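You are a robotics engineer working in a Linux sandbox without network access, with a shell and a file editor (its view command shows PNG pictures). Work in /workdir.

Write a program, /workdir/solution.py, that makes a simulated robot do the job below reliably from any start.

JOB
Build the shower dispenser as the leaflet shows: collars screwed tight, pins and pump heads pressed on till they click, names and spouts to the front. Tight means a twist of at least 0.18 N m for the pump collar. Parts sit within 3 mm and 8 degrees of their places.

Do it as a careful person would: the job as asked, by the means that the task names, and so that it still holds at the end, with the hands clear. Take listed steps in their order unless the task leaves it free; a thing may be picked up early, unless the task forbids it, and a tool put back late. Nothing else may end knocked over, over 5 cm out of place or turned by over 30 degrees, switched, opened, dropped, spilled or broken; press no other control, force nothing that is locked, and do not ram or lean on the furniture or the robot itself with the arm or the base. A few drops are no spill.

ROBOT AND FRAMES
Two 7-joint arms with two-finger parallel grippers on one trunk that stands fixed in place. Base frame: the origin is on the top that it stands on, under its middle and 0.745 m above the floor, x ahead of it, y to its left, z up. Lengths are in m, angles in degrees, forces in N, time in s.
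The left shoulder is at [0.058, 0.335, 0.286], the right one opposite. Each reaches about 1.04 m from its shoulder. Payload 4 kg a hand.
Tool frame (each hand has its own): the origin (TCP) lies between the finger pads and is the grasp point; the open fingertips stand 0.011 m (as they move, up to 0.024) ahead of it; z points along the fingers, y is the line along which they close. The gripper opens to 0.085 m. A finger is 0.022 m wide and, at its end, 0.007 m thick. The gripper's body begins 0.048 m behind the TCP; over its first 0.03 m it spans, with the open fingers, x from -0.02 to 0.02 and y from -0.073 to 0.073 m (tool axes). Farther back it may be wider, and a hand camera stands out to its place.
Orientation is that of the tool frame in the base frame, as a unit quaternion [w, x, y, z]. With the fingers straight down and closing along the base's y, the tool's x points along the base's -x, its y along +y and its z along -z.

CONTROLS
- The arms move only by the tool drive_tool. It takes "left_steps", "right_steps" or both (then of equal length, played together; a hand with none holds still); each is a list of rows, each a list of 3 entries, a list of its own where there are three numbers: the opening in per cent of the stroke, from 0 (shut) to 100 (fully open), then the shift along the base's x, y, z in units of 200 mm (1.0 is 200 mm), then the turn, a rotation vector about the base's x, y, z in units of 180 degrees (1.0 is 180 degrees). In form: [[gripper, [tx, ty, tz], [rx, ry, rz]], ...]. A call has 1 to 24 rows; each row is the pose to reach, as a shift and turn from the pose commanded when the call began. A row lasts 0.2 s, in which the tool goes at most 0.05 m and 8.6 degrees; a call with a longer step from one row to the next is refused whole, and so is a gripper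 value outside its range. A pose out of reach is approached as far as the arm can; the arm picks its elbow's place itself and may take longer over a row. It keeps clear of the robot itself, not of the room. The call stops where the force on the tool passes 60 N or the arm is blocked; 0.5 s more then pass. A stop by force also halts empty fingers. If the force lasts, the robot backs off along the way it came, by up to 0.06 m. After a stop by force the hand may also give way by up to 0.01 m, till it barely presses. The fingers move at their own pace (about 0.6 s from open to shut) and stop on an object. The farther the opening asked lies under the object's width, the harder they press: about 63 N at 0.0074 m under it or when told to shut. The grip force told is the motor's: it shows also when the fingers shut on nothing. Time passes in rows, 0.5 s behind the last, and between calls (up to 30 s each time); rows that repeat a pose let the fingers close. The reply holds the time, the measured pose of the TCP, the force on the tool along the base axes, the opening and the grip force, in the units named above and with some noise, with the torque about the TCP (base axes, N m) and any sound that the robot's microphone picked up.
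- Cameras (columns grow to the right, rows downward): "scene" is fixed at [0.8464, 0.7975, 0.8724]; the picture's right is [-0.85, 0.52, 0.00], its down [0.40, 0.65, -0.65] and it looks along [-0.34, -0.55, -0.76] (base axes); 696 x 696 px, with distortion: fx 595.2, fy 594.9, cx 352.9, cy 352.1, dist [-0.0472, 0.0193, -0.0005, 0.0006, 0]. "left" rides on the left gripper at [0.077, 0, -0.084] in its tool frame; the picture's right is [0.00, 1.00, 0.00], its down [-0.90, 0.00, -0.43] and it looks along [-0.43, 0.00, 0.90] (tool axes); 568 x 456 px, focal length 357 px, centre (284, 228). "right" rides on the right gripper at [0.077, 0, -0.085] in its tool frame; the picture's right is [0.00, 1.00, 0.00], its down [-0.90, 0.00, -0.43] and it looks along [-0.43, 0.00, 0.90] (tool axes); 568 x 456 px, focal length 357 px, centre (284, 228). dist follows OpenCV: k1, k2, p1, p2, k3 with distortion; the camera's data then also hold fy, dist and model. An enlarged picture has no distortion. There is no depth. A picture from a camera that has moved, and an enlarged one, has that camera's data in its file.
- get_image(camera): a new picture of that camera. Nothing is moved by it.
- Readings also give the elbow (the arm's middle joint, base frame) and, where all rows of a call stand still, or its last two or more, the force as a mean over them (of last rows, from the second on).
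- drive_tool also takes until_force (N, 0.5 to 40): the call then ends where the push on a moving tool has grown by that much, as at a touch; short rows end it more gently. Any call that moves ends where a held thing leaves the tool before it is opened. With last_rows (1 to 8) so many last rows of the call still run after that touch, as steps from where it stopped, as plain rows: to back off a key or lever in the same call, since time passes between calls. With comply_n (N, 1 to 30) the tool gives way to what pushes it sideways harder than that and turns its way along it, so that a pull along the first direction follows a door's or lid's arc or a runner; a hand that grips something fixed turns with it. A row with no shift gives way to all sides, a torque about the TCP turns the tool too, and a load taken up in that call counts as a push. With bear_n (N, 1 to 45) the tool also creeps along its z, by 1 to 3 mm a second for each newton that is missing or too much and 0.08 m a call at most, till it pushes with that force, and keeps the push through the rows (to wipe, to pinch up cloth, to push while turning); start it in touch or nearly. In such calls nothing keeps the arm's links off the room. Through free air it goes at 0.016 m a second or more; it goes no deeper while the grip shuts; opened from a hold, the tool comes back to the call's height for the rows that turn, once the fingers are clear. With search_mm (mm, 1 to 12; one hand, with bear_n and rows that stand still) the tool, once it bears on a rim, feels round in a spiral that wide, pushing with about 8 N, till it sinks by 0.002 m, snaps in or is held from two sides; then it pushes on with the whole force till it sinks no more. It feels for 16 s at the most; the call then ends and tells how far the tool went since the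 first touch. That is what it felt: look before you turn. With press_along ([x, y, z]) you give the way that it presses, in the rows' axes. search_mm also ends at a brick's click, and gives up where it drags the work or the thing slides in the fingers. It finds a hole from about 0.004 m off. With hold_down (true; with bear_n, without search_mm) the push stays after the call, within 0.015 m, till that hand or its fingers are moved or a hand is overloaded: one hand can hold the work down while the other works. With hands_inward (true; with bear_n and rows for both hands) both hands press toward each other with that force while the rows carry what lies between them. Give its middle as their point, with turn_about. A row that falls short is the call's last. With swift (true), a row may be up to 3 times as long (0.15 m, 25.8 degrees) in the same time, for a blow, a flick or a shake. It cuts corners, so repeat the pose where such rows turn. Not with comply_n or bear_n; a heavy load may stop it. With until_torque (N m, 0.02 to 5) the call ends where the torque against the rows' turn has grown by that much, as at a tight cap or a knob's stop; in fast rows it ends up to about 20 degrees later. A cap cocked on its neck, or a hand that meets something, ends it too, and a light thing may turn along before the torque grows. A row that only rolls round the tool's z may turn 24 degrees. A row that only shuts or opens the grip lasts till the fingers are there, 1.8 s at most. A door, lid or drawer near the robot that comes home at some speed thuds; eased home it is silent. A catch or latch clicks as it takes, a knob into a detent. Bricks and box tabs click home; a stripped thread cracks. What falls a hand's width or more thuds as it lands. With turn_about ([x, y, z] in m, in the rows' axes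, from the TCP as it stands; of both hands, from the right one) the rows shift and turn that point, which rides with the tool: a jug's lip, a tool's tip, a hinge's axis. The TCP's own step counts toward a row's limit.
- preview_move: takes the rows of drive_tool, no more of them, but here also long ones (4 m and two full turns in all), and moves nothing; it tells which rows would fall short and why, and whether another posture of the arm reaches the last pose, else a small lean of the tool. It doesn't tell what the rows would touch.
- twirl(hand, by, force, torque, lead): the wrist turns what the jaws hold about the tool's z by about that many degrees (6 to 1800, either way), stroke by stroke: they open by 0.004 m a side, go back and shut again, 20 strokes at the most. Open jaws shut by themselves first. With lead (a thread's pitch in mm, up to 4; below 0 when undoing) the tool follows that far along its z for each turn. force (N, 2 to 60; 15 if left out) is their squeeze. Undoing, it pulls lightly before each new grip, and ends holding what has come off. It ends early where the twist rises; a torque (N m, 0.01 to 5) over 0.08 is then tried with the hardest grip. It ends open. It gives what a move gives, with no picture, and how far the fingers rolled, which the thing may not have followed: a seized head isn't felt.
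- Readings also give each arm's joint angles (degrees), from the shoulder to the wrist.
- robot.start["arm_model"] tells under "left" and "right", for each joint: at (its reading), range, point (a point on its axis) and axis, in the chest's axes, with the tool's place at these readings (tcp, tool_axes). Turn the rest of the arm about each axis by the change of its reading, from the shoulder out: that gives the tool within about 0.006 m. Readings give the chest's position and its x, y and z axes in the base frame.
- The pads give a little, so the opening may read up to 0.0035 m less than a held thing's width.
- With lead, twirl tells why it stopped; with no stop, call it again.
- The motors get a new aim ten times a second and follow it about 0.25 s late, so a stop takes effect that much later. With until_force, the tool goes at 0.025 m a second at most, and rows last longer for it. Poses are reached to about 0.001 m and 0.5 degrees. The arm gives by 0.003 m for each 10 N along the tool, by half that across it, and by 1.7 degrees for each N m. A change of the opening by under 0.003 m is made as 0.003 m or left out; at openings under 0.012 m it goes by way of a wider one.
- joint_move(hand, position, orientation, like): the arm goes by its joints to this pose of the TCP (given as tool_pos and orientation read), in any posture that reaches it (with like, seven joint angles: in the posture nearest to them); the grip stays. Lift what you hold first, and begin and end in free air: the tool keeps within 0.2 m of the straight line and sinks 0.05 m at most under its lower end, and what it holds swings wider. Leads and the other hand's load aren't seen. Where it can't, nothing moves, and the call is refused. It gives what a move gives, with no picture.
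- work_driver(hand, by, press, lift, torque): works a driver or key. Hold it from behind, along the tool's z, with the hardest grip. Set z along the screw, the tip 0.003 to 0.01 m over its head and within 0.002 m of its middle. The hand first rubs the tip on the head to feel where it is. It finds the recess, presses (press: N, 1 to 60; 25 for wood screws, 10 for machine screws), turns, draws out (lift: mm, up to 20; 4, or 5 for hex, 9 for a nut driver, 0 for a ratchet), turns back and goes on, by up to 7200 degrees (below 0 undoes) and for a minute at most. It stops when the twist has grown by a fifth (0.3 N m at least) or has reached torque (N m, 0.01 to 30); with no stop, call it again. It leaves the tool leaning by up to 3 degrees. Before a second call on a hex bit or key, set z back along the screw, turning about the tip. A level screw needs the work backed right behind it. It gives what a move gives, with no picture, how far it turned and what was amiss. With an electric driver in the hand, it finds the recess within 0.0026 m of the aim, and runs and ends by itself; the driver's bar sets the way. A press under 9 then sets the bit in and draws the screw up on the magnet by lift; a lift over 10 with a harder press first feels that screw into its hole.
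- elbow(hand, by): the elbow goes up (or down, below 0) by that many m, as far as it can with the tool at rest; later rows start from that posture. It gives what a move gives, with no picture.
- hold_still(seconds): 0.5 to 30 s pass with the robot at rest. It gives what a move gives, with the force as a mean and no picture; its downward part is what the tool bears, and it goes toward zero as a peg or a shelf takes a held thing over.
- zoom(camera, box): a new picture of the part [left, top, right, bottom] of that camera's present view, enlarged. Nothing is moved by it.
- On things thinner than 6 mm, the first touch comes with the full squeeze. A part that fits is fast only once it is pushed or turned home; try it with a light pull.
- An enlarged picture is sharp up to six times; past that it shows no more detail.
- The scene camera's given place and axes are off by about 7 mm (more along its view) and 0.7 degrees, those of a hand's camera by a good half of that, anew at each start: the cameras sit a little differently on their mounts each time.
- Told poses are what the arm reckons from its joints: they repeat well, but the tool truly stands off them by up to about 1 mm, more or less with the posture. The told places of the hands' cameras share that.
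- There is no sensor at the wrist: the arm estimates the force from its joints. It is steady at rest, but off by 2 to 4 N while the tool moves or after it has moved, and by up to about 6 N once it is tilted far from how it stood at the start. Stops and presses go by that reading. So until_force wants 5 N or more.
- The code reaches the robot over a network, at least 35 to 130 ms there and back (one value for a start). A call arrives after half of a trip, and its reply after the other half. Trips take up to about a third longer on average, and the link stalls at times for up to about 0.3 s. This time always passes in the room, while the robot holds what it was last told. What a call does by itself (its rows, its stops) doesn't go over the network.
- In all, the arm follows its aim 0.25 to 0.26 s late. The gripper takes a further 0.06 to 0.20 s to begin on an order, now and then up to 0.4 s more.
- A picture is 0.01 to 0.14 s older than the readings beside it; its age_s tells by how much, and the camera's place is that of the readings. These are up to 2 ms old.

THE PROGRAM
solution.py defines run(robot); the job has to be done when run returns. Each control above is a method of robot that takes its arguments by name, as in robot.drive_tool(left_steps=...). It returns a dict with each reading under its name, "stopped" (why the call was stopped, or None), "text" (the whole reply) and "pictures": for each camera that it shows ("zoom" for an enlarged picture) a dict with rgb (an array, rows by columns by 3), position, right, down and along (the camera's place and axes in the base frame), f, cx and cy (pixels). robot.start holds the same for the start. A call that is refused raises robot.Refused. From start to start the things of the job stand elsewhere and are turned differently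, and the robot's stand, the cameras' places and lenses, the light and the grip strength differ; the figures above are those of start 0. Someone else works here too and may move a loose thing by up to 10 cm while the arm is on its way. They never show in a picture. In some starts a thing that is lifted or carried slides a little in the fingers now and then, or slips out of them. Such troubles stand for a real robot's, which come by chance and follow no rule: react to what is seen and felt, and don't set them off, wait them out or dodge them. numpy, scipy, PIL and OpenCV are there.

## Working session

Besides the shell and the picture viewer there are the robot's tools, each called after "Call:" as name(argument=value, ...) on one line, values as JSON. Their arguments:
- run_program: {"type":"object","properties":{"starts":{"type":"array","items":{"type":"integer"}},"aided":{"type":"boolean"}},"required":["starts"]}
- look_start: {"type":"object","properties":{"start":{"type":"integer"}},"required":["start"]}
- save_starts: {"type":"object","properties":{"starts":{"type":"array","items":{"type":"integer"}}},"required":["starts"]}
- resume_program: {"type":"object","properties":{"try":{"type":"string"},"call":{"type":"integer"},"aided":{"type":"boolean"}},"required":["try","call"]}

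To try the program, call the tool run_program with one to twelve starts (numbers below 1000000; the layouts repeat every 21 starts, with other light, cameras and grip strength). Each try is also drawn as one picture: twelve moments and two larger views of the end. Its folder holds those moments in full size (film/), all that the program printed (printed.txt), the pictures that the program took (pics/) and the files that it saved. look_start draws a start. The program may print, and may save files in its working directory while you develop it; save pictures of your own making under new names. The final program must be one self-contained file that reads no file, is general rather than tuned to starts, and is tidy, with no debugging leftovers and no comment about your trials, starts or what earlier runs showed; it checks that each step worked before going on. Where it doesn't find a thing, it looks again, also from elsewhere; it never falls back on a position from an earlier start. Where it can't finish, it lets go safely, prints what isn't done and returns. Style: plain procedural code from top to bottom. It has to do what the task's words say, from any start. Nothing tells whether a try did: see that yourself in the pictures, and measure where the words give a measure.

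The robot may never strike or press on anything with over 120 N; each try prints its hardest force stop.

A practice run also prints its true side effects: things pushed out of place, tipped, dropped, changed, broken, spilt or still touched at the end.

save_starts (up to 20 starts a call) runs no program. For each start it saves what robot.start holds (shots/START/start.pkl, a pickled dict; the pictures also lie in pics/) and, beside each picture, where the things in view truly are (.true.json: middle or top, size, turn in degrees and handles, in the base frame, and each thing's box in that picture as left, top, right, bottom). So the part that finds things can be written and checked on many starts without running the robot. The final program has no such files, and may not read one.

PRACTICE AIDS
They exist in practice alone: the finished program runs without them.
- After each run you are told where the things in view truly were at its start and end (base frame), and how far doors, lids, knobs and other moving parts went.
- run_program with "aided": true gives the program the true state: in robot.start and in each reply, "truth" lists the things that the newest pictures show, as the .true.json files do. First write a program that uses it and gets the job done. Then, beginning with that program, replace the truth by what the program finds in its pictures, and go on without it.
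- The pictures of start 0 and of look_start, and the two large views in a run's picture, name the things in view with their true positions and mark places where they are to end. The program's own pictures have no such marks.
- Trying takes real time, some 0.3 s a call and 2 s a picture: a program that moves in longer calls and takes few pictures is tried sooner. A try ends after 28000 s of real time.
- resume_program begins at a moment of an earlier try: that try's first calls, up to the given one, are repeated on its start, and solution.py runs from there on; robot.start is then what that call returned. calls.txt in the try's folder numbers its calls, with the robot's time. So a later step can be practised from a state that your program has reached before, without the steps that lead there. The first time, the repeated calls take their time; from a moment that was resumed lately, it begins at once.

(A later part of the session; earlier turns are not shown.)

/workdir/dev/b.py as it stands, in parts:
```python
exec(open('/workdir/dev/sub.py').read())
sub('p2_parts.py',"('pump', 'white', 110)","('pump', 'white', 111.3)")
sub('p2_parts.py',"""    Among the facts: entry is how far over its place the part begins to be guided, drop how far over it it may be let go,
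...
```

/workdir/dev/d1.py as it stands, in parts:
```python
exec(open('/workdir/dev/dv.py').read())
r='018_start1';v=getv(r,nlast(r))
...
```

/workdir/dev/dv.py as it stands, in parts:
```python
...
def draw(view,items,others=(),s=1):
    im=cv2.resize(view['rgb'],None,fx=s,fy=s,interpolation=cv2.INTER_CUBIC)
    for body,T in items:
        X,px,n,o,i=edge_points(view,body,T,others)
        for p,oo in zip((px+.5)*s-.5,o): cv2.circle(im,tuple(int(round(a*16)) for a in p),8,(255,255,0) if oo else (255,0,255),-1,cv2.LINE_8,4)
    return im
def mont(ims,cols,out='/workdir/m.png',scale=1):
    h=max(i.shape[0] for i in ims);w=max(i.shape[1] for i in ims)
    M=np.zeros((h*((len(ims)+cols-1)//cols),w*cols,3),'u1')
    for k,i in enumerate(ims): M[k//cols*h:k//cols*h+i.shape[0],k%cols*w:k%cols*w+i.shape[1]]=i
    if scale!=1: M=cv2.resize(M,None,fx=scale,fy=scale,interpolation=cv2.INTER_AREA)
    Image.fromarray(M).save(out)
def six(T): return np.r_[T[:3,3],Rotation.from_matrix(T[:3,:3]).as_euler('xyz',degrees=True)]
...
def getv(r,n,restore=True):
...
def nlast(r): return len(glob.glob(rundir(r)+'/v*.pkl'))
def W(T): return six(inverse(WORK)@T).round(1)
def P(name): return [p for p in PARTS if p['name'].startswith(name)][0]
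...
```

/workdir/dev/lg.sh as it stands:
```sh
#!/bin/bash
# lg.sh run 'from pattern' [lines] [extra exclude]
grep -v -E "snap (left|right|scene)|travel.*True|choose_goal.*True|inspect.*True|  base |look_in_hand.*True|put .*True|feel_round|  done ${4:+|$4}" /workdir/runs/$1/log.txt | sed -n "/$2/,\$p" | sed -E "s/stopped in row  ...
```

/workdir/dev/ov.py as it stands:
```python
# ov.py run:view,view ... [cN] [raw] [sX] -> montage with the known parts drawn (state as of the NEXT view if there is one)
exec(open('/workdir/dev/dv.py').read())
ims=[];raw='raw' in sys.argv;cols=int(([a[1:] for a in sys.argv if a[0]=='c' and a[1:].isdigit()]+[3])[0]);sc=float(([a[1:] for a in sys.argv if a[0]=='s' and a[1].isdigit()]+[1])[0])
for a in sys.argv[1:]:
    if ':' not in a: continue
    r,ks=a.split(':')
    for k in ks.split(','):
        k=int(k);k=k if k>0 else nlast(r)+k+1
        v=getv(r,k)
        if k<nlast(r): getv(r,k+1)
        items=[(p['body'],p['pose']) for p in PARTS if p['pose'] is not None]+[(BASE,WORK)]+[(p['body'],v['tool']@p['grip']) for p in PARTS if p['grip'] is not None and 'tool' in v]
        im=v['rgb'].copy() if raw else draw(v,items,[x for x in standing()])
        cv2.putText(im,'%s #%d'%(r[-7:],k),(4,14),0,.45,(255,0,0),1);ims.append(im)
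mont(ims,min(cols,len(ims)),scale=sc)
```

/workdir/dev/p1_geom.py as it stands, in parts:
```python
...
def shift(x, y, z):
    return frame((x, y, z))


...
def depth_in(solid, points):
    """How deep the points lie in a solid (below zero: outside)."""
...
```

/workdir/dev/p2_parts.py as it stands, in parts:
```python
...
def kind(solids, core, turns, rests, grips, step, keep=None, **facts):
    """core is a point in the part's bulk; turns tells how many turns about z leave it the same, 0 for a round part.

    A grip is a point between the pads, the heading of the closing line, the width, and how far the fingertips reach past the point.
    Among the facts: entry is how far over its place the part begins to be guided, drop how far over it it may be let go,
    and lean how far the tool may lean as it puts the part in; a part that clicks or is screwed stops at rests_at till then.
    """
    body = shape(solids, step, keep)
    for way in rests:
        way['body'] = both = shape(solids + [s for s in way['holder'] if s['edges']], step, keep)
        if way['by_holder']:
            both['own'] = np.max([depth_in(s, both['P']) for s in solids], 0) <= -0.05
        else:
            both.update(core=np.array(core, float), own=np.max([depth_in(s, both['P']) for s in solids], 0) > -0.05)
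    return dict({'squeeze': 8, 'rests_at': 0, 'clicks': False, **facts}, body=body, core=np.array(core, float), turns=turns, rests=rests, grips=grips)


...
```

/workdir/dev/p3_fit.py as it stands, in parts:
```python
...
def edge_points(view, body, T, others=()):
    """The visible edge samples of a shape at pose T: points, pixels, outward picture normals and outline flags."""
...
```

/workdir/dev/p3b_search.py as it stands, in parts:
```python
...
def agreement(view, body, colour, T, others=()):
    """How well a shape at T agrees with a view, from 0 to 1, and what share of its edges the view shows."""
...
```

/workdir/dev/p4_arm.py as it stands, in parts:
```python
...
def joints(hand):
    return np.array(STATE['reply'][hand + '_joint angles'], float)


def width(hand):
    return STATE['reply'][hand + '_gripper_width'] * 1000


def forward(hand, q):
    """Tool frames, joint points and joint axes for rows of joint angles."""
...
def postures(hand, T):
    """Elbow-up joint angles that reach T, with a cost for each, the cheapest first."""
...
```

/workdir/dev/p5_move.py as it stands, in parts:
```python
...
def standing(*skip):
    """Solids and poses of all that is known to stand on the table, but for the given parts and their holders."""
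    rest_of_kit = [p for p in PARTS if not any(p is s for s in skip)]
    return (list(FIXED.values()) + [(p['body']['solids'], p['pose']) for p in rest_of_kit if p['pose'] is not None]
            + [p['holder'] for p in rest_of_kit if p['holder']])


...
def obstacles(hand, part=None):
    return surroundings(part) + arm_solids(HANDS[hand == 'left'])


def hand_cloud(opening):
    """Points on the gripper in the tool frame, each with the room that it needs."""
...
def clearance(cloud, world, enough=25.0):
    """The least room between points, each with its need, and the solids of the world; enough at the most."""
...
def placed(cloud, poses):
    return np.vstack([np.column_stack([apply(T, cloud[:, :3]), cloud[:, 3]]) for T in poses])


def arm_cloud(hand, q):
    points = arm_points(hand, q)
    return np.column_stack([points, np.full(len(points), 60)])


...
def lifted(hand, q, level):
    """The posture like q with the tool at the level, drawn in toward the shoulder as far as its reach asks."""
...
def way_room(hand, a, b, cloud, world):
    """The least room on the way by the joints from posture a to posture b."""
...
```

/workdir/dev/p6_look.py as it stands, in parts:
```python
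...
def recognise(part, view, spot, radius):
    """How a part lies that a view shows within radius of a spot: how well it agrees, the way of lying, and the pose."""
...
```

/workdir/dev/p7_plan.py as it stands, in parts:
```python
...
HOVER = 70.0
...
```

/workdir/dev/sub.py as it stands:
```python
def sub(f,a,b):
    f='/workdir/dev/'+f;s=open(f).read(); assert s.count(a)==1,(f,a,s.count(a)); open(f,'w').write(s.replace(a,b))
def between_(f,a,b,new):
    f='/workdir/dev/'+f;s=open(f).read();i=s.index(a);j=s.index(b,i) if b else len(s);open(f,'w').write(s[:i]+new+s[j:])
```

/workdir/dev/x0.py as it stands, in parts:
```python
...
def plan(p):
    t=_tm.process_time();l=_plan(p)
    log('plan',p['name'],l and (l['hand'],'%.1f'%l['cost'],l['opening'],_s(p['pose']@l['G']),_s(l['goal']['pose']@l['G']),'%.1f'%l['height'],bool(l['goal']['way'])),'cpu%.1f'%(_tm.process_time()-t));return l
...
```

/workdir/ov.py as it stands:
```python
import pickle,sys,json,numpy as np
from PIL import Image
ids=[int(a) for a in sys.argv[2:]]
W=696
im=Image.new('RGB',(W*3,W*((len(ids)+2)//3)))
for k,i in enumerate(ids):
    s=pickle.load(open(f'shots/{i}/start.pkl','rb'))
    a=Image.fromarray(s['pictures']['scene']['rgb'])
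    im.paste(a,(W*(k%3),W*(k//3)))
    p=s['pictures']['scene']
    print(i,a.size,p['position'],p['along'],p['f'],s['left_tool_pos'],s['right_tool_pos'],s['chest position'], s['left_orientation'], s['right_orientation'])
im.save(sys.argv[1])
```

```bash
cd /workdir && sed -E 's/ of the / /g; s/  +/ /g; s/([0-9]\.[0-9][0-9])[0-9]+/\1/g' runs/018_start10/log.txt | sed -n '/seek drip trough/,/seek locking/p' | cut -c1-150 | head -40; grep -n "snap left" runs/018_start10/log.txt | sed -n 1,30p | tr '\n' ';' | sed -E 's/  +/ /g' | cut -c1-900
```

```text
 36 47.5 seek drip trough scene arr(28, 3) -> True cpu2.9
 37 47.5 snap scene #17 f3385
 37 47.5 recognise pump green bottle scene [635.77 353.51 120. ] 30 -> (0.76,way0,W[-35.3 340. 98. -0. -0.3 44.7]) cpu0.8
 38 47.5 snap scene #18 f3424
 38 47.5 recognise pump green bottle scene [520.94 236.27 120. ] 30 -> (0.68,way0,W[-35.4 175.5 98. 0. -0.2 44.8]) cpu0.9
 39 47.5 snap scene #19 f3059
 39 47.5 recognise pump green bottle scene [556.68 97.13 23.34] 30 -> (0.42,way1,W[87.5 93.5 10.5 -0.3 88.7 89.8]) cpu0.4
 40 47.5 snap scene #20 f3036
 40 47.5 recognise pump green bottle scene [286.89 -67.41 23.34] 30 -> (0.18,way1,W[ 18.1 -205.1 10.5 -0.1 85. 84. ]) cpu0.3
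 41 47.5 snap scene #21 f3059
 41 47.5 recognise pump green bottle scene [475.14 15.59 23.34] 30 -> (0.46,way1,W[ 90.1 -0.9 10.5 -0. 85.5 -90.2]) cpu0.4
 42 47.5 snap scene #22 f3135
 42 47.5 recognise pump green bottle scene [460.91 87.64 23.34] 30 -> (0.00,None,None) cpu0.4
 42 47.5 seek pump green bottle scene arr(28, 3) -> True cpu7.4
 43 47.5 snap scene #23 f3424
 43 47.5 recognise pump orange bottle scene [520.94 236.27 120. ] 30 -> (0.63,way0,W[-35.4 175.5 98. 0. -0.2 44.9]) cpu0.9
 44 47.5 snap scene #24 f3059
 44 47.5 recognise pump orange bottle scene [556.68 97.13 23.34] 30 -> (0.43,way1,W[87.5 93.6 10.5 -0. 88.1 89.9]) cpu0.5
 45 47.5 snap scene #25 f3036
 45 47.5 recognise pump orange bottle scene [286.89 -67.41 23.34] 30 -> (0.24,way1,W[ 17.5 -221.9 10.5 -0.1 84.5 84. ]) cpu0.4
 46 47.5 snap scene #26 f3059
 46 47.5 recognise pump orange bottle scene [475.14 15.59 23.34] 30 -> (0.46,way1,W[ 90.1 -0.9 10.5 -0.1 85. -90.1]) cpu0.4
 47 47.5 snap scene #27 f3135
 47 47.5 recognise pump orange bottle scene [460.91 87.64 23.34] 30 -> (0.00,None,None) cpu0.4
 47 47.5 seek pump orange bottle scene arr(28, 3) -> False cpu7.1
 48 47.5 snap scene #28 f3424
 48 47.5 recognise pump blue bottle scene [520.94 236.27 120. ] 30 -> (0.64,way0,W[-35.4 175.5 98. 0. -0.2 45. ]) cpu0.9
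 49 47.5 snap scene #29 f3059
 49 47.5 recognise pump blue bottle scene [556.68 97.13 23.34] 30 -> (0.43,way1,W[87.5 93.5 10.5 -0.3 88.3 89.8]) cpu0.5
 50 47.5 snap scene #30 f3036
 50 47.5 recognise pump blue bottle scene [286.89 -67.41 23.34] 30 -> (0.26,way1,W[ 17.5 -205.4 10.5 -0.1 84.9 84.1]) cpu0.4
 51 47.5 snap scene #31 f3059
 51 47.5 recognise pump blue bottle scene [475.14 15.59 23.34] 30 -> (0.45,way1,W[ 90.1 -0.9 10.5 -0. 85.3 -90.2]) cpu0.5
 52 47.5 snap scene #32 f3135
 52 47.5 recognise pump blue bottle scene [460.91 87.64 23.34] 30 -> (0.00,None,None) cpu0.4
 52 47.5 seek pump blue bottle scene arr(28, 3) -> False cpu7.4
 53 47.5 snap scene #33 f2096
 53 47.5 recognise locking bar scene [530.6 -22.36 25. ] 30 -> (0.95,way0,W[ 155.2 -0.4 10. 0. 0.1 -180. ]) cpu0.7
 53 47.5 seek locking bar scene arr(28, 3) -> True cpu2.4
2: 6 13.1 snap left #1 f810;3: 9 15.4 snap left #2 f537;4: 12 17.6 snap left #3 f373;16: 28 41.6 snap left #10 f430;153: 87 157.3 snap left #65 f357;154: 88 157.3 snap left #66 f1282;156: 89 157.3 snap left #67 f1179;158: 90 157.3 snap left #68 f1243;161: 91 157.3 snap left #69 f1361;163: 92 157.3 snap left #70 f1078;165: 93 157.3 snap left #71 f1114;167: 94 157.3 snap left #72 f1024;172: 97 170.1 snap left #73 f357;173: 98 170.1 snap left #74 f989;175: 99 170.1 snap left #75 f878;177: 100 170.1 snap left #76 f866;179: 101 170.1 snap left #77 f913;182: 102 170.1 snap left #78 f1565;184: 103 170.1 snap left #79 f1827;186: 104 170.1 snap left #80 f1062;191: 107 184.0 snap left #81 f357;192: 108 184.0 snap left #82 f1056;198: 111 195.0 snap left #83 f357;199: 112 195.0 snap left #84 f925;201: 113 195.0 snap left #85 f830;203: 114 195.0 snap left #86 f882;205: 115 195.0 snap left #87 f885;20
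```

```bash
cd /workdir && python dev/ov.py 018_start10:17,18,81,82,65,66 c3 raw s0.7
```

```text
(no output)
```

View /workdir/m.png

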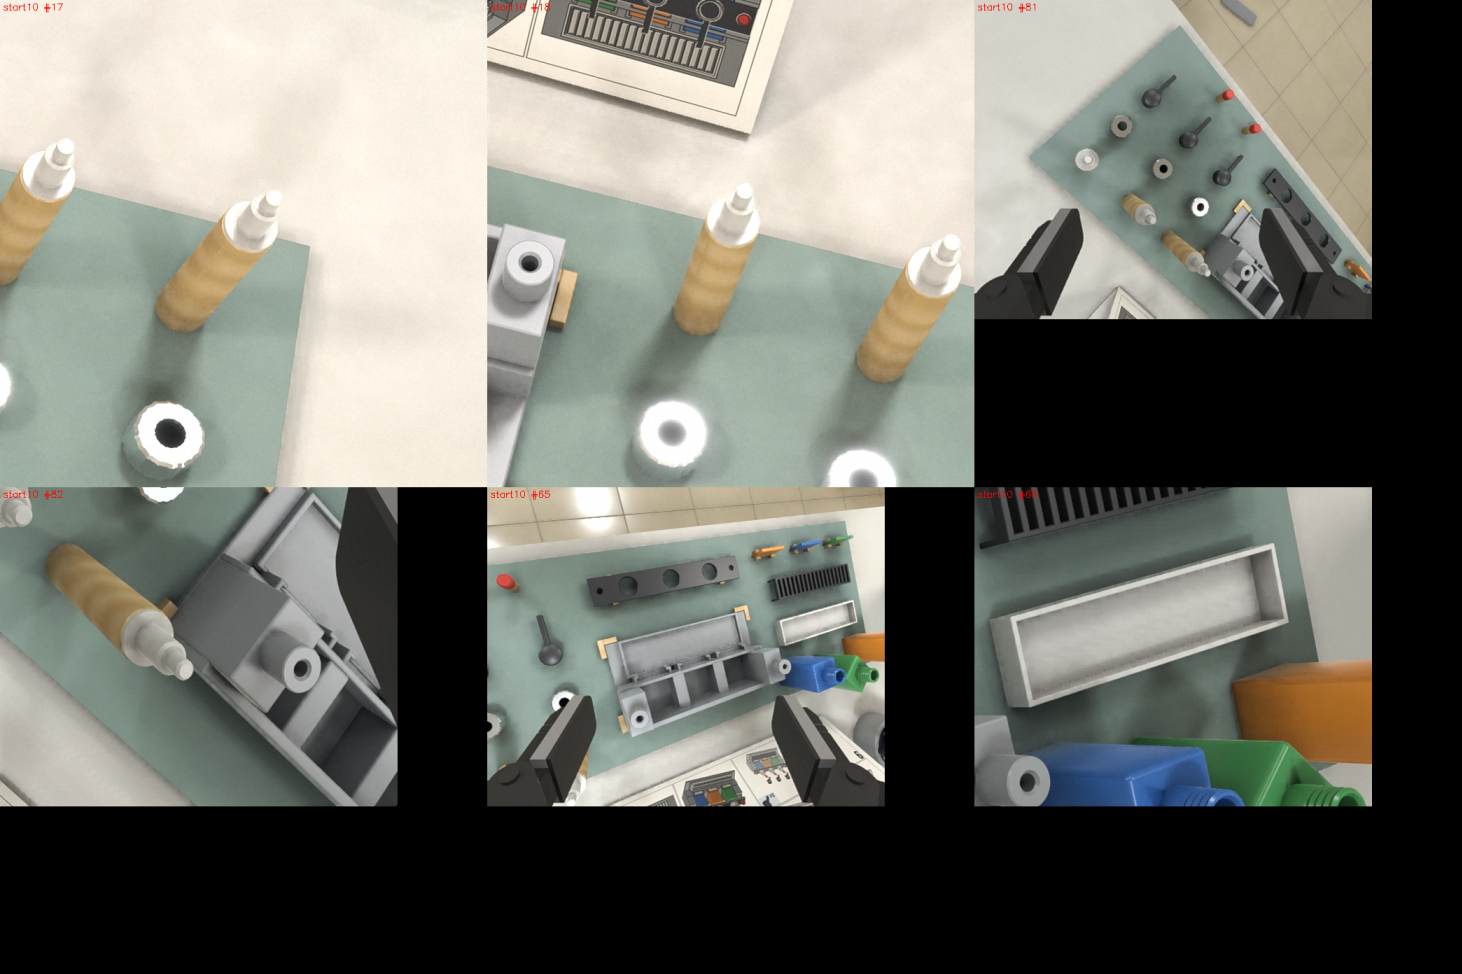

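```bash
cd /workdir && cat > dev/d2.py <<'E'
exec(open('/workdir/dev/dv.py').read())
r='018_start10';ims=[]
for n,spot in((17,[635.77,353.51,120.]),(18,[520.94,236.27,120.]),(82,[520.94,236.27,120.])):
    v=getv(r,n);p=P('pump of the orange')
    s,way,T=recognise(p,v,np.array(spot),30);print(s,W(T))
    body=way['body']
    X,pixels,normal,outline,idx=edge_points(v,body,T,standing(p))
    print(agreement(v,body,'wood',T,standing(p)),agreement(v,body,'paper',T,standing(p)),len(X),outline.sum())
    im=draw(v,[(body,T)],s=2);c=(pixels.mean(0)*2).astype(int);ims.append(im[max(c[1]-280,0):c[1]+280,max(c[0]-240,0):c[0]+240])
mont(ims,3)
E
python dev/d2.py
```

```text
0.7392670668500688 [-35.4 340.   98.   -0.   -0.3  44.6]
(0.7392670668500688, 1.0) (0.9174211597901898, 1.0) 293 41
0.681604744714139 [-35.4 175.5  98.    0.   -0.2  44.9]
(0.681604744714139, 1.0) (0.9363827415874041, 1.0) 291 40
0.315922277230948 [-34.7 175.2  97.9  -0.1   0.   45.8]
(0.315922277230948, 1.0) (0.9587484951321807, 1.0) 291 40
```

View /workdir/m.png

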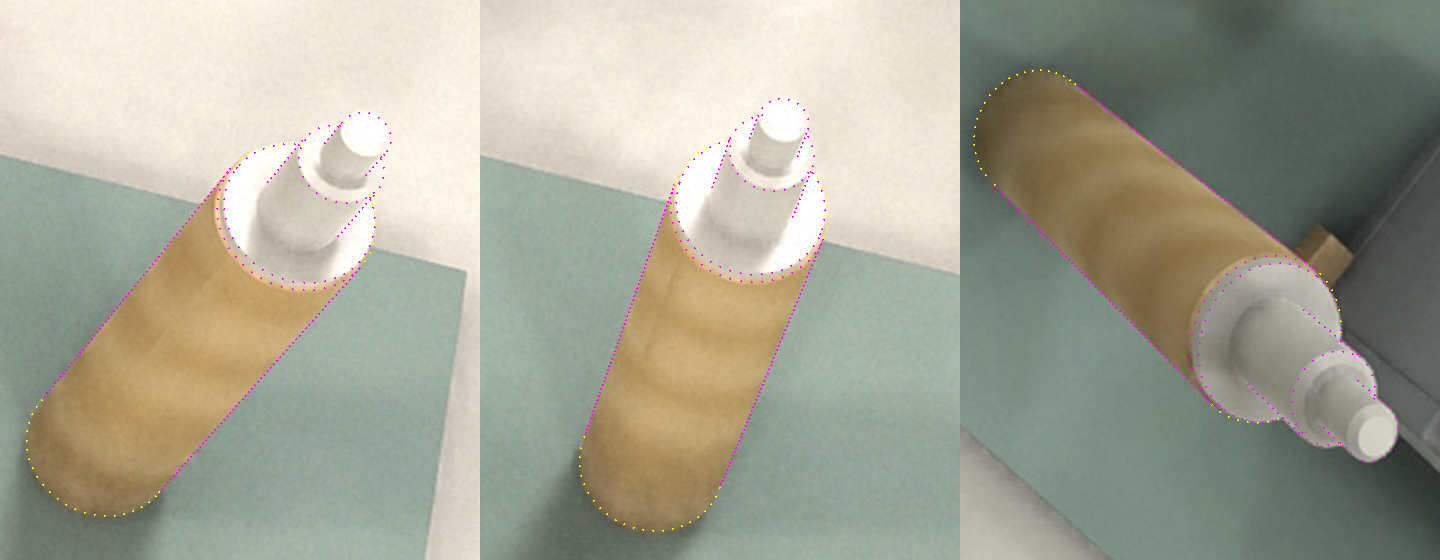

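```bash
cd /workdir && for s in 4 5 13; do echo "-- $s"; dev/lg.sh 018_start$s '===== green bottle' 400 'recognise|seek.*False' | tail -12; done; echo "-- 0"; dev/lg.sh 018_start0 '===== orange bottle' 40 'recognise|seek.*False'
```

```text
-- 4
 526 765.3 travel right W[ -77.8 -553.4 48.2 -179.8 -60. 87.5] -> False
 526 765.3 plan orange bottle ('right', '23.7', 60.0, 'W[ -75.4 -492.8 13.2 -179.8 -60. 87.5]', 'W[ 2.8 0. 92.9 180. 30. -0. ]', '0.0', False) cpu4.1
 527 765.3 REFUSED joint_move it found no way there; nothing moved
 528 765.3 REFUSED joint_move it found no way there; nothing moved
 529 765.3 REFUSED joint_move it found no way there; nothing moved
 529 765.3 travel right W[ -77.8 -553.4 48.2 -179.8 -60. 87.5] -> False
 529 765.3 plan orange bottle ('right', '23.7', 60.0, 'W[ -75.4 -492.8 13.2 -179.8 -60. 87.5]', 'W[ 2.8 0. 92.9 180. 30. -0. ]', '0.0', False) cpu4.1
 530 765.3 REFUSED joint_move it found no way there; nothing moved
 531 765.3 REFUSED joint_move it found no way there; nothing moved
 532 765.3 REFUSED joint_move it found no way there; nothing moved
 532 765.3 travel right W[ -77.8 -553.4 48.2 -179.8 -60. 87.5] -> False
 533 785.0 END cpu 391.55
-- 5
 365 568.8 travel left W[-122.7 -544.8 65.5 180. 45. -109.5] -> False
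 365 568.8 plan green bottle ('left', '14.1', 60.0, 'W[-104.5 -493.1 16.7 180. 45. -109.5]', 'W[ 0. -54.4 75.5 180. -45. -90. ]', '0.0', False) cpu1.2
 365 568.8 travel left W[-120.9 -539.8 66.2 180. 45. -109.5] -> False
 365 568.8 plan green bottle ('left', '14.6', 60.0, 'W[-106.5 -498.8 26.6 180. 45. -109.5]', 'W[ 0. -79.5 81.6 180. -45. 90. ]', '0.0', False) cpu1.4
 365 568.8 travel left W[-122.9 -545.5 76.1 180. 45. -109.5] -> False
 365 568.8 plan green bottle ('left', '14.9', 60.0, 'W[-109.8 -508.2 16.7 -180. -45. 70.5]', 'W[ 0. -54.4 91.5 180. 45. 90. ]', '0.8', False) cpu1.3
 365 568.8 travel left W[-126.2 -554.8 66.2 -180. -45. 70.5] -> False
 365 568.8 plan green bottle ('left', '15.0', 60.0, 'W[-109.8 -508.2 16.7 180. 45. -109.5]', 'W[ 0. -69.6 91.5 180. -45. 90. ]', '0.0', False) cpu1.2
 365 568.8 travel left W[-126.2 -554.8 66.2 180. 45. -109.5] -> False
 365 568.8 plan green bottle ('left', '15.2', 60.0, 'W[-108.5 -504.5 22.7 180. 45. -109.5]', 'W[ 0. -75.6 87.6 180. -45. 90. ]', '0.0', False) cpu1.2
 365 568.8 travel left W[-124.9 -551.2 72.2 180. 45. -109.5] -> False
 367 581.2 END cpu 284.42
-- 13
 481 726.0 travel left W[-208.8 -487.5 49.4 179.9 -60.1 26.9] -> False
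 481 726.0 plan orange bottle ('left', '11.8', 60.0, 'W[-153.3 -459.4 16.4 -180. 45.1 -153.1]', 'W[ -0. 6.9 80.9 180. -45. -90. ]', '0.0', False)
 481 726.0 travel left W[-197.5 -481.8 65.9 -180. 45.1 -153.1] -> False
 481 726.0 plan orange bottle ('left', '12.1', 60.0, 'W[-149.7 -457.6 12.4 179.9 -60.1 26.9]', 'W[ -0. 2.8 76.9 -180. 30. 90. ]', '0.0', False) cpu1.3
 481 726.0 travel left W[-203.8 -485. 47.3 179.9 -60.1 26.9] -> False
 481 726.0 plan orange bottle ('left', '12.3', 60.0, 'W[-162.8 -464.2 17.1 180. -45.1 26.9]', 'W[ 0. 7.6 91.5 180. 45. 90. ]', '0.0', False) cpu1.4
 481 726.0 travel left W[-207. -486.6 66.6 180. -45.1 26.9] -> False
 481 726.0 plan orange bottle ('left', '12.4', 60.0, 'W[-148.5 -457. 17.2 -180. 45.1 -153.1]', 'W[ -0. 7.6 75.5 180. -45. -90. ]', '0.0', False) cpu1.
 481 726.0 travel left W[-192.7 -479.4 66.6 -180. 45.1 -153.1] -> False
 481 726.0 plan orange bottle ('left', '12.6', 60.0, 'W[-162.8 -464.2 17.1 -180. 45.1 -153.1]', 'W[ 0. -7.6 91.5 180. -45. 90. ]', '1.7', False) cpu1.
 481 726.0 travel left W[-207. -486.6 66.6 -180. 45.1 -153.1] -> False
 483 739.8 END cpu 344.57
-- 0
 255 361.6 ===== orange bottle
 255 361.6 plan orange bottle ('right', '14.5', 60.0, 'W[ -16.5 -484.8 14.4 179.8 -60.1 69. ]', 'W[ 0. -4.9 82.5 -180. 30. -90. ]', '0.0', False)
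 262 382.1 plan orange bottle ('right', '13.1', 60.0, 'W[ -17.8 -483.5 14.4 179.9 -60.2 69. ]', 'W[ 0. -4.9 82.5 -180. 30. -90. ]', '0.0', False)
 267 390.2 take orange bottle leg -> True
 269 392.6 REFUSED joint_move it found no way there; nothing moved
 270 395.1 ## joint_move {'stopped': 'stopped (right hand): LEFT} [1.8, 1.1, -0.7] 0.03 0.0
 270 395.1 MOVED joint_move refill bottle [ -11. -462. 203.] -> [ 60. -393. 22.] tilt 90 79 yaw -21.0 37.0 in tool [-130. -76. 129.] dist 209
 270 395.1 travel right W[ -0.2 -5.1 176.9 -180. 30. -90. ] orange bottle -> False
 270 395.1 put orange bottle leg -> False
 273 405.1 TRUTH unknown refill bottle [ 60. -393. 22.] 37.0 79 off 239
 275 405.1 survey (orange bottle) -> None cpu3.9
 276 413.1 look_from [484.74 260.14 11.78] 380 0 -> left
 280 419.9 look_from [486.13 10.14 12.02] 380 0 -> left
 284 426.5 look_from [483.35 510.13 11.55] 380 0 -> left
 288 438.5 look_from [ 487.4 -219.85 12.24] 380 0 -> right
 294 451.2 look_from [482.08 740.13 11.33] 380 0 -> left
 297 457.2 look_from [484.74 260.14 11.78] 380 4 -> left
 300 461.6 look_from [486.13 10.14 12.02] 380 4 -> left
 305 470.7 look_from [483.35 510.13 11.55] 380 4 -> left
 309 483.7 look_from [ 487.4 -219.85 12.24] 380 4 -> right
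 315 496.6 look_from [482.08 740.13 11.33] 380 4 -> left
 317 497.8 find orange bottle -> False cpu22.6
 318 501.6 END cpu 93.66
```

```bash
cd /workdir && python - <<'E'
import sys;sys.path.insert(0,'dev')
from sub import *
sub('p2_parts.py',"""        if way['by_holder']:
            both['own'] = np.max([depth_in(s, both['P']) for s in solids], 0) <= -0.05
        else:
            both.update(core=np.array(core, float), own=np.max([depth_in(s, both['P']) for s in solids], 0) > -0.05)
""","""        on_part = np.max([depth_in(s, both['P'] + both['radius'][:, None] * both['n1']) for s in solids], 0) > -0.05
        both.update(core=both['core'] if way['by_holder'] else np.array(core, float), own=on_part != way['by_holder'])
""")
E
python dev/d2.py; cat > dev/d1.py <<'E'
exec(open('/workdir/dev/dv.py').read())
r=sys.argv[1];v=getv(r,nlast(r)-1);p=P(sys.argv[2]);p['failed']=set()
print(six(p['pose']),joints('left'),joints('right'))
leg=plan(p);hand=leg['hand'];T=p['pose']@leg['G']@shift(0,0,-HOVER);print(hand,leg['cost'],six(T))
world=obstacles(hand);start=joints(hand);cloud=hand_cloud(width(hand))[::3]
options, costs = postures(hand, T)
options = options[np.argsort(costs + np.abs(options - start).max(1) / 150)]
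def who(c): 
    l=[clearance(c,[w]) for w in world];k=int(np.argmin(l));return '%d/%d:%.0f'%(k,len(world),l[k])
for q in options[:12]: print(q.round(),who(arm_cloud(hand,q)),who(placed(cloud,[T])))
options = [q for q in options[:12] if clearance(arm_cloud(hand, q), world) > 0][:4]
for level in (180,220,270,330,400,480):
  for end in options[:2]:
    a, b = lifted(hand, start, level), lifted(hand, end, level)
    print(level,a.round(),b.round(),'%.0f %.0f %.0f'%(way_room(hand,a,b,cloud,world),way_room(hand, start, a, cloud, world),way_room(hand, b, end, cloud, world)),who(arm_cloud(hand,b)),who(placed(cloud,forward(hand,b)[0])))
E
python dev/d1.py 018_start5 'green b';python dev/d1.py 018_start13 'orange b'
```

```text
0.9317951275637425 [-35.4 340.   98.   -0.   -0.3  44.6]
(0.9317951275637425, 1.0) (0.9317951275637425, 1.0) 293 169
0.9458854993816671 [-35.4 175.5  98.    0.   -0.2  44.9]
(0.9458854993816671, 1.0) (0.9458854993816671, 1.0) 291 168
0.7900410458608027 [-34.7 175.2  97.9  -0.1   0.   45.8]
(0.7900410458608027, 1.0) (0.9661338125075235, 1.0) 291 168
[  62.95 -157.97   21.95  -93.2    89.93  112.48] [ 27.   27.1   2.2 101.7  -1.3  51.1 -69.4] [-64.3   3.6   6.4  80.3  -0.2  96.2   0.8]
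left 13.283141589706021 [ -49.14 -211.93   78.34  179.9    45.   -154.4 ]
[119.  75.  12.  33.  17. 107.  43.] 31/36:-6 8/36:24
[116.  75.   0.  32.  28. 108.  39.] 31/36:-22 8/36:24
[121.  76.  25.  33.   7. 106.  47.] 31/36:10 8/36:24
[113.  76. -12.  32.  38. 110.  36.] 31/36:-37 8/36:24
[124.  77.  37.  33.  -3. 106.  51.] 0/36:25 8/36:24
[110.  77. -25.  31.  48. 113.  33.] 31/36:-52 8/36:24
[127.  79.  49.  33. -13. 106.  55.] 0/36:25 8/36:24
[ 116.   75.    0.   32. -152. -108. -141.] 31/36:-21 8/36:24
[ 119.   75.   12.   33. -163. -107. -137.] 31/36:-5 8/36:24
[ 113.   76.  -12.   32. -142. -110. -144.] 31/36:-37 8/36:24
[ 110.   77.  -25.   32. -132. -113. -147.] 31/36:-51 8/36:24
[129.  81.  61.  34. -23. 108.  59.] 0/36:25 8/36:24
180 [ 27.  25.   2.  99.  -1.  55. -70.] [121.  70.  26.  27.   9. 116.  52.] -100 25 -100 31/36:8 0/36:25
180 [ 27.  25.   2.  99.  -1.  55. -70.] [123.  71.  38.  28.  -0. 116.  55.] -98 25 19 31/36:19 0/36:25
220 [ 27.  22.   2.  96.  -1.  62. -70.] [120.  69.  27.  22.  10. 122.  55.] -100 25 -100 31/36:3 0/36:25
220 [ 27.  22.   2.  96.  -1.  62. -70.] [122.  70.  39.  22.   0. 122.  58.] -100 25 -100 31/36:12 0/36:25
270 [ 27.  19.   2.  90.  -1.  71. -70.] [120.  66.  27.  20.  12. 126.  58.] -100 25 -100 31/36:2 0/36:25
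270 [ 27.  19.   2.  90.  -1.  71. -70.] [122.  66.  40.  20.   2. 126.  61.] -100 25 -100 31/36:12 0/36:25
330 [ 27.  17.   3.  81.  -1.  81. -70.] [120.  60.  28.  20.  15. 130.  62.] -100 25 -100 31/36:3 0/36:25
330 [ 27.  17.   3.  81.  -1.  81. -70.] [122.  61.  41.  21.   5. 129.  65.] -100 25 -100 31/36:13 0/36:25
400 [ 27.  17.   3.  69.  -1.  94. -70.] [121.  54.  30.  21.  18. 134.  67.] -100 25 -100 31/36:7 0/36:25
400 [ 27.  17.   3.  69.  -1.  94. -70.] [123.  55.  43.  21.   9. 133.  71.] -100 25 -100 31/36:17 0/36:25
480 [ 27.  20.   3.  51.  -1. 110. -70.] [122.  47.  31.  22.  24. 138.  75.] -100 25 -100 31/36:6 0/36:25
480 [ 27.  20.   3.  51.  -1. 110. -70.] [124.  47.  44.  22.  15. 137.  79.] -100 25 -100 31/36:18 0/36:25
[  93.02 -186.35   21.94  132.07   89.91  -66.21] [ 42.3  24.6   0.8 100.7  -0.5  54.8 -85.9] [-66.    3.6   4.7  80.3  -0.4  96.1   0.9]
left 11.572346601962828 [ -37.16 -143.28   61.67  179.86  -60.06  -18.17]
[ 140.   62.   14.   89.   46.   68. -146.] 0/34:25 29/34:19
[ 132.   61.    0.   89.   55.   75. -152.] 0/34:25 29/34:19
[ 148.   64.   27.   90.   35.   61. -137.] 0/34:25 29/34:19
[ 132.   61.    0.   89. -125.  -75.   28.] 0/34:25 29/34:19
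[ 124.   62.  -13.   89. -116.  -83.   23.] 0/34:25 29/34:19
[ 124.   62.  -13.   89.   64.   83. -157.] 0/34:25 29/34:19
[ 140.   62.   14.   90. -134.  -68.   34.] 0/34:25 29/34:19
[ 117.   65.  -26.   88. -109.  -92.   19.] 29/34:-16 29/34:19
[ 155.   67.   39.   90.   23.   57. -128.] 0/34:25 29/34:19
[ 117.   65.  -26.   88.   71.   92. -161.] 29/34:-17 29/34:19
[ 148.   64.   27.   90. -145.  -61.   42.] 0/34:25 29/34:19
[ 110.   69.  -39.   88.   78.  101. -163.] 29/34:-52 29/34:19
180 [ 42.  24.   1. 100.  -0.  55. -86.] [ 140.   48.   14.   90.   46.   76. -136.] -74 25 19 30/34:22 0/34:25
180 [ 42.  24.   1. 100.  -0.  55. -86.] [ 131.   48.   -1.   90.   54.   83. -142.] -74 25 19 30/34:22 0/34:25
220 [ 42.  22.   1.  97.  -0.  62. -86.] [ 140.   44.   14.   89.   46.   79. -132.] -85 25 19 30/34:22 0/34:25
220 [ 42.  22.   1.  97.  -0.  62. -86.] [ 131.   44.   -1.   88.   53.   86. -138.] -84 25 19 30/34:22 0/34:25
270 [ 42.  19.   1.  91.  -0.  71. -86.] [ 141.   40.   14.   86.   46.   84. -127.] -73 25 19 30/34:23 0/34:25
270 [ 42.  19.   1.  91.  -0.  71. -86.] [ 131.   40.   -1.   86.   53.   90. -132.] -76 25 19 30/34:23 0/34:25
330 [ 42.  17.   1.  82.  -0.  81. -86.] [ 141.   36.   15.   82.   47.   90. -121.] -76 25 19 30/34:24 0/34:25
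330 [ 42.  17.   1.  82.  -0.  81. -86.] [ 131.   36.   -1.   82.   53.   95. -126.] -77 25 19 30/34:24 0/34:25
400 [ 43.  16.   1.  70.  -0.  94. -86.] [ 141.   32.   15.   75.   48.   96. -112.] -80 25 19 0/34:25 0/34:25
400 [ 43.  16.   1.  70.  -0.  94. -86.] [ 131.   32.   -1.   74.   54.  101. -117.] -86 25 19 0/34:25 0/34:25
480 [ 43.  19.   2.  52.  -1. 110. -86.] [ 141.   30.   16.   63.   50.  104. -101.] -80 25 19 0/34:25 0/34:25
480 [ 43.  19.   2.  52.  -1. 110. -86.] [ 132.   30.   -0.   63.   57.  109. -105.] -87 25 19 0/34:25 0/34:25
```

```bash
cd /workdir && sed -E 's/ of the / /g; s/  +/ /g; s/([0-9]\.[0-9][0-9])[0-9]+/\1/g' runs/018_start0/log.txt | sed -n '/put orange bottle/,$p' | grep -E "recog|snap" | cut -c1-150 | head -12; python dev/ov.py 018_start0:-1 c3 raw s0.7; ls runs/018_start0 | tail -3
```

```text
 273 405.1 snap scene #79 f770
 274 405.1 snap scene #80 f3544
 274 405.1 recognise orange bottle scene [ 500.92 -149.46 22. ] 30 -> (0.27,way1,W[ 102.5 -429.5 21.9 -116.5 89.9 22.8]) cpu1.1
 275 405.1 snap scene #81 f3547
 275 405.1 recognise orange bottle scene [ 511.87 -124.91 34. ] 30 -> (0.31,way1,W[ 103.1 -424.3 21.9 -118.1 89.9 23.6]) cpu1.1
 278 414.3 snap left #82 f357
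 279 414.3 snap left #83 f1078
 279 414.3 recognise orange bottle left [ 503.11 -160.42 22. ] 30 -> (0.46,way1,W[ 97.8 -445.4 9.8 -116.5 89.9 26. ]) cpu1.1
 282 421.1 snap left #84 f357
 283 421.1 snap left #85 f889
 283 421.1 recognise orange bottle left [ 498.73 -147.27 22. ] 30 -> (0.55,way1,W[ 96.9 -430.6 21.9 -105.6 89.9 29.7]) cpu1.0
 286 427.6 snap left #86 f357
v098.pkl
v099.pkl
v100.pkl
```

```bash
cd /workdir && python dev/ov.py 018_start0:80,83,85 c3 raw s0.7
```

```text
(no output)
```

View /workdir/m.png

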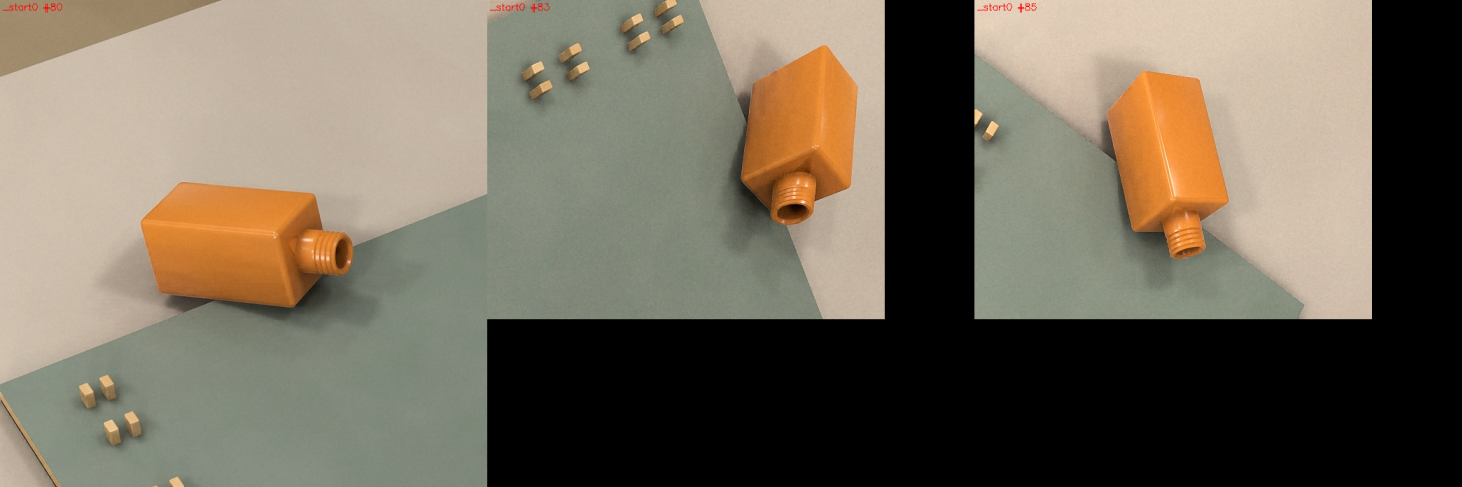

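```bash
cd /workdir && for s in 2 4 5 7 8 10 11 12 13; do grep -h -E "MOVED|held thing left" runs/018_start$s/log.txt | grep -v -E "dist 3[0-9]$" | sed -E 's/  +/ /g' | cut -c1-150 | sed "s/^/$s: /" | head -8; done; for s in 2 11 12; do echo "-- $s"; dev/lg.sh 018_start$s '===== first pin' 400 'recognise|seek.*False|look_from' | tail -22; done
```

```text
8:  478 752.5 MOVED drive_tool name plate [30. -1. 27.] -> [30. -1. 27.] tilt 1 5 yaw 45.0 45.0 in tool [ 1. -3. 17.] dist 49
8:  496 771.8 ## drive_tool {'stopped': 'stopped in row 1 (left hand): the held thing left the tool; the commanded pose is now the measured one'} [0.8, -
8:  603 956.2 MOVED joint_move refill bottle [ -79. -381. 183.] -> [ -1. 0. 179.] tilt 0 0 yaw 46.0 45.0 in tool [ 1. -0. 2.] dist 28
8:  685 1051.5 ## joint_move {'stopped': 'stopped (left hand): the held thing left the tool; the commanded pose is now the measured one', 'stopped (left 
8:  728 1161.8 ## drive_tool {'stopped': 'stopped in row 6 (left hand): the held thing left the tool; the commanded pose is now the measured one', 'heard
-- 2
 471 725.5 plan second pin ('left', '2.2', 31.0, 'W[ 151.1 -206.2 26.4 -179.9 -0.5 89.6]', 'W[ 152.6 -204.3 26.4 -179.9 0. 30. ]', '0.0', True) cpu8.6
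 476 741.5 take second pin leg -> True
 481 750.0 ## drive_tool {'stopped': 'the force on the tool changed by as much as was asked; the commanded pose now li'} [-0.4, -0.1, 1.7] 0.01 29.6
 481 750.0 short 5.66
 487 756.7 ## drive_tool {'stopped': 'the force on the tool changed by as much as was asked; the commanded pose now li'} [0.0, -0.7, 2.1] 0.01 29.6
 487 756.7 short 5.01
 493 763.1 short 3.68
 499 770.0 ## drive_tool {'stopped': 'the force on the tool changed by as much as was asked; the commanded pose now li'} [-1.4, -0.3, 2.9] 0.01 28.8
 499 770.0 short 3.83
 505 776.7 ## drive_tool {'stopped': 'the force on the tool changed by as much as was asked; the commanded pose now li'} [-1.6, -0.9, 2.9] 0.01 29.2
 505 776.7 short 4.06
 511 783.4 ## drive_tool {'stopped': 'the force on the tool changed by as much as was asked; the commanded pose now li'} [-0.3, -1.0, 2.3] 0.01 29.8
 511 783.4 short 3.76
 517 790.0 ## drive_tool {'stopped': 'the force on the tool changed by as much as was asked; the commanded pose now li'} [-0.7, 0.5, 2.9] 0.01 29.5
 517 790.0 short 3.77
 523 796.9 ## drive_tool {'stopped': 'the force on the tool changed by as much as was asked; the commanded pose now li'} [-0.1, -0.3, 3.2] 0.01 29.8
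 523 796.9 short 3.59
 529 803.7 ## drive_tool {'stopped': 'the force on the tool changed by as much as was asked; the commanded pose now li'} [-0.8, 0.4, 3.4] 0.01 29.7
 529 803.7 short 3.41
 535 810.2 short 4.00
 536 811.3 put second pin leg -> False
 538 817.9 END cpu 165.57
-- 11
 405 574.9 ===== first pin
 405 574.9 plan first pin None
 406 581.7 END cpu 182.49
-- 12
 511 758.5 ===== first pin
 511 758.5 plan first pin ('left', '2.4', 31.0, 'W[ 175.3 265.8 48.3 -180. -0. 45.1]', 'W[ 0. -100. 120.5 180. 0. 60. ]', '0.0', False)
 516 767.8 plan first pin ('left', '2.5', 31.0, 'W[ 179.3 265.3 48.2 -180. 0. 44.9]', 'W[ 0. -100. 120.5 180. 0. 90. ]', '0.0', False)
 521 775.6 take first pin leg -> True
 528 786.3 ## drive_tool {'stopped': 'the force on the tool changed by as much as was asked; the commanded pose now li'} [2.0, -1.0, -5.5] 0.01 32.0
 534 791.1 ## drive_tool {'heard': 'snap'} [-2.1, 1.0, 18.2] 0.01 31.7
 535 791.9 push_home left 50 -> True
 535 791.9 short -1.09
 544 799.1 measured W[ 0.1 -99.8 95.7 0.4 0.1 90.2] 0.99
 544 799.1 ===== second pin
 544 799.1 plan second pin None
 545 806.2 END cpu 314.78
```

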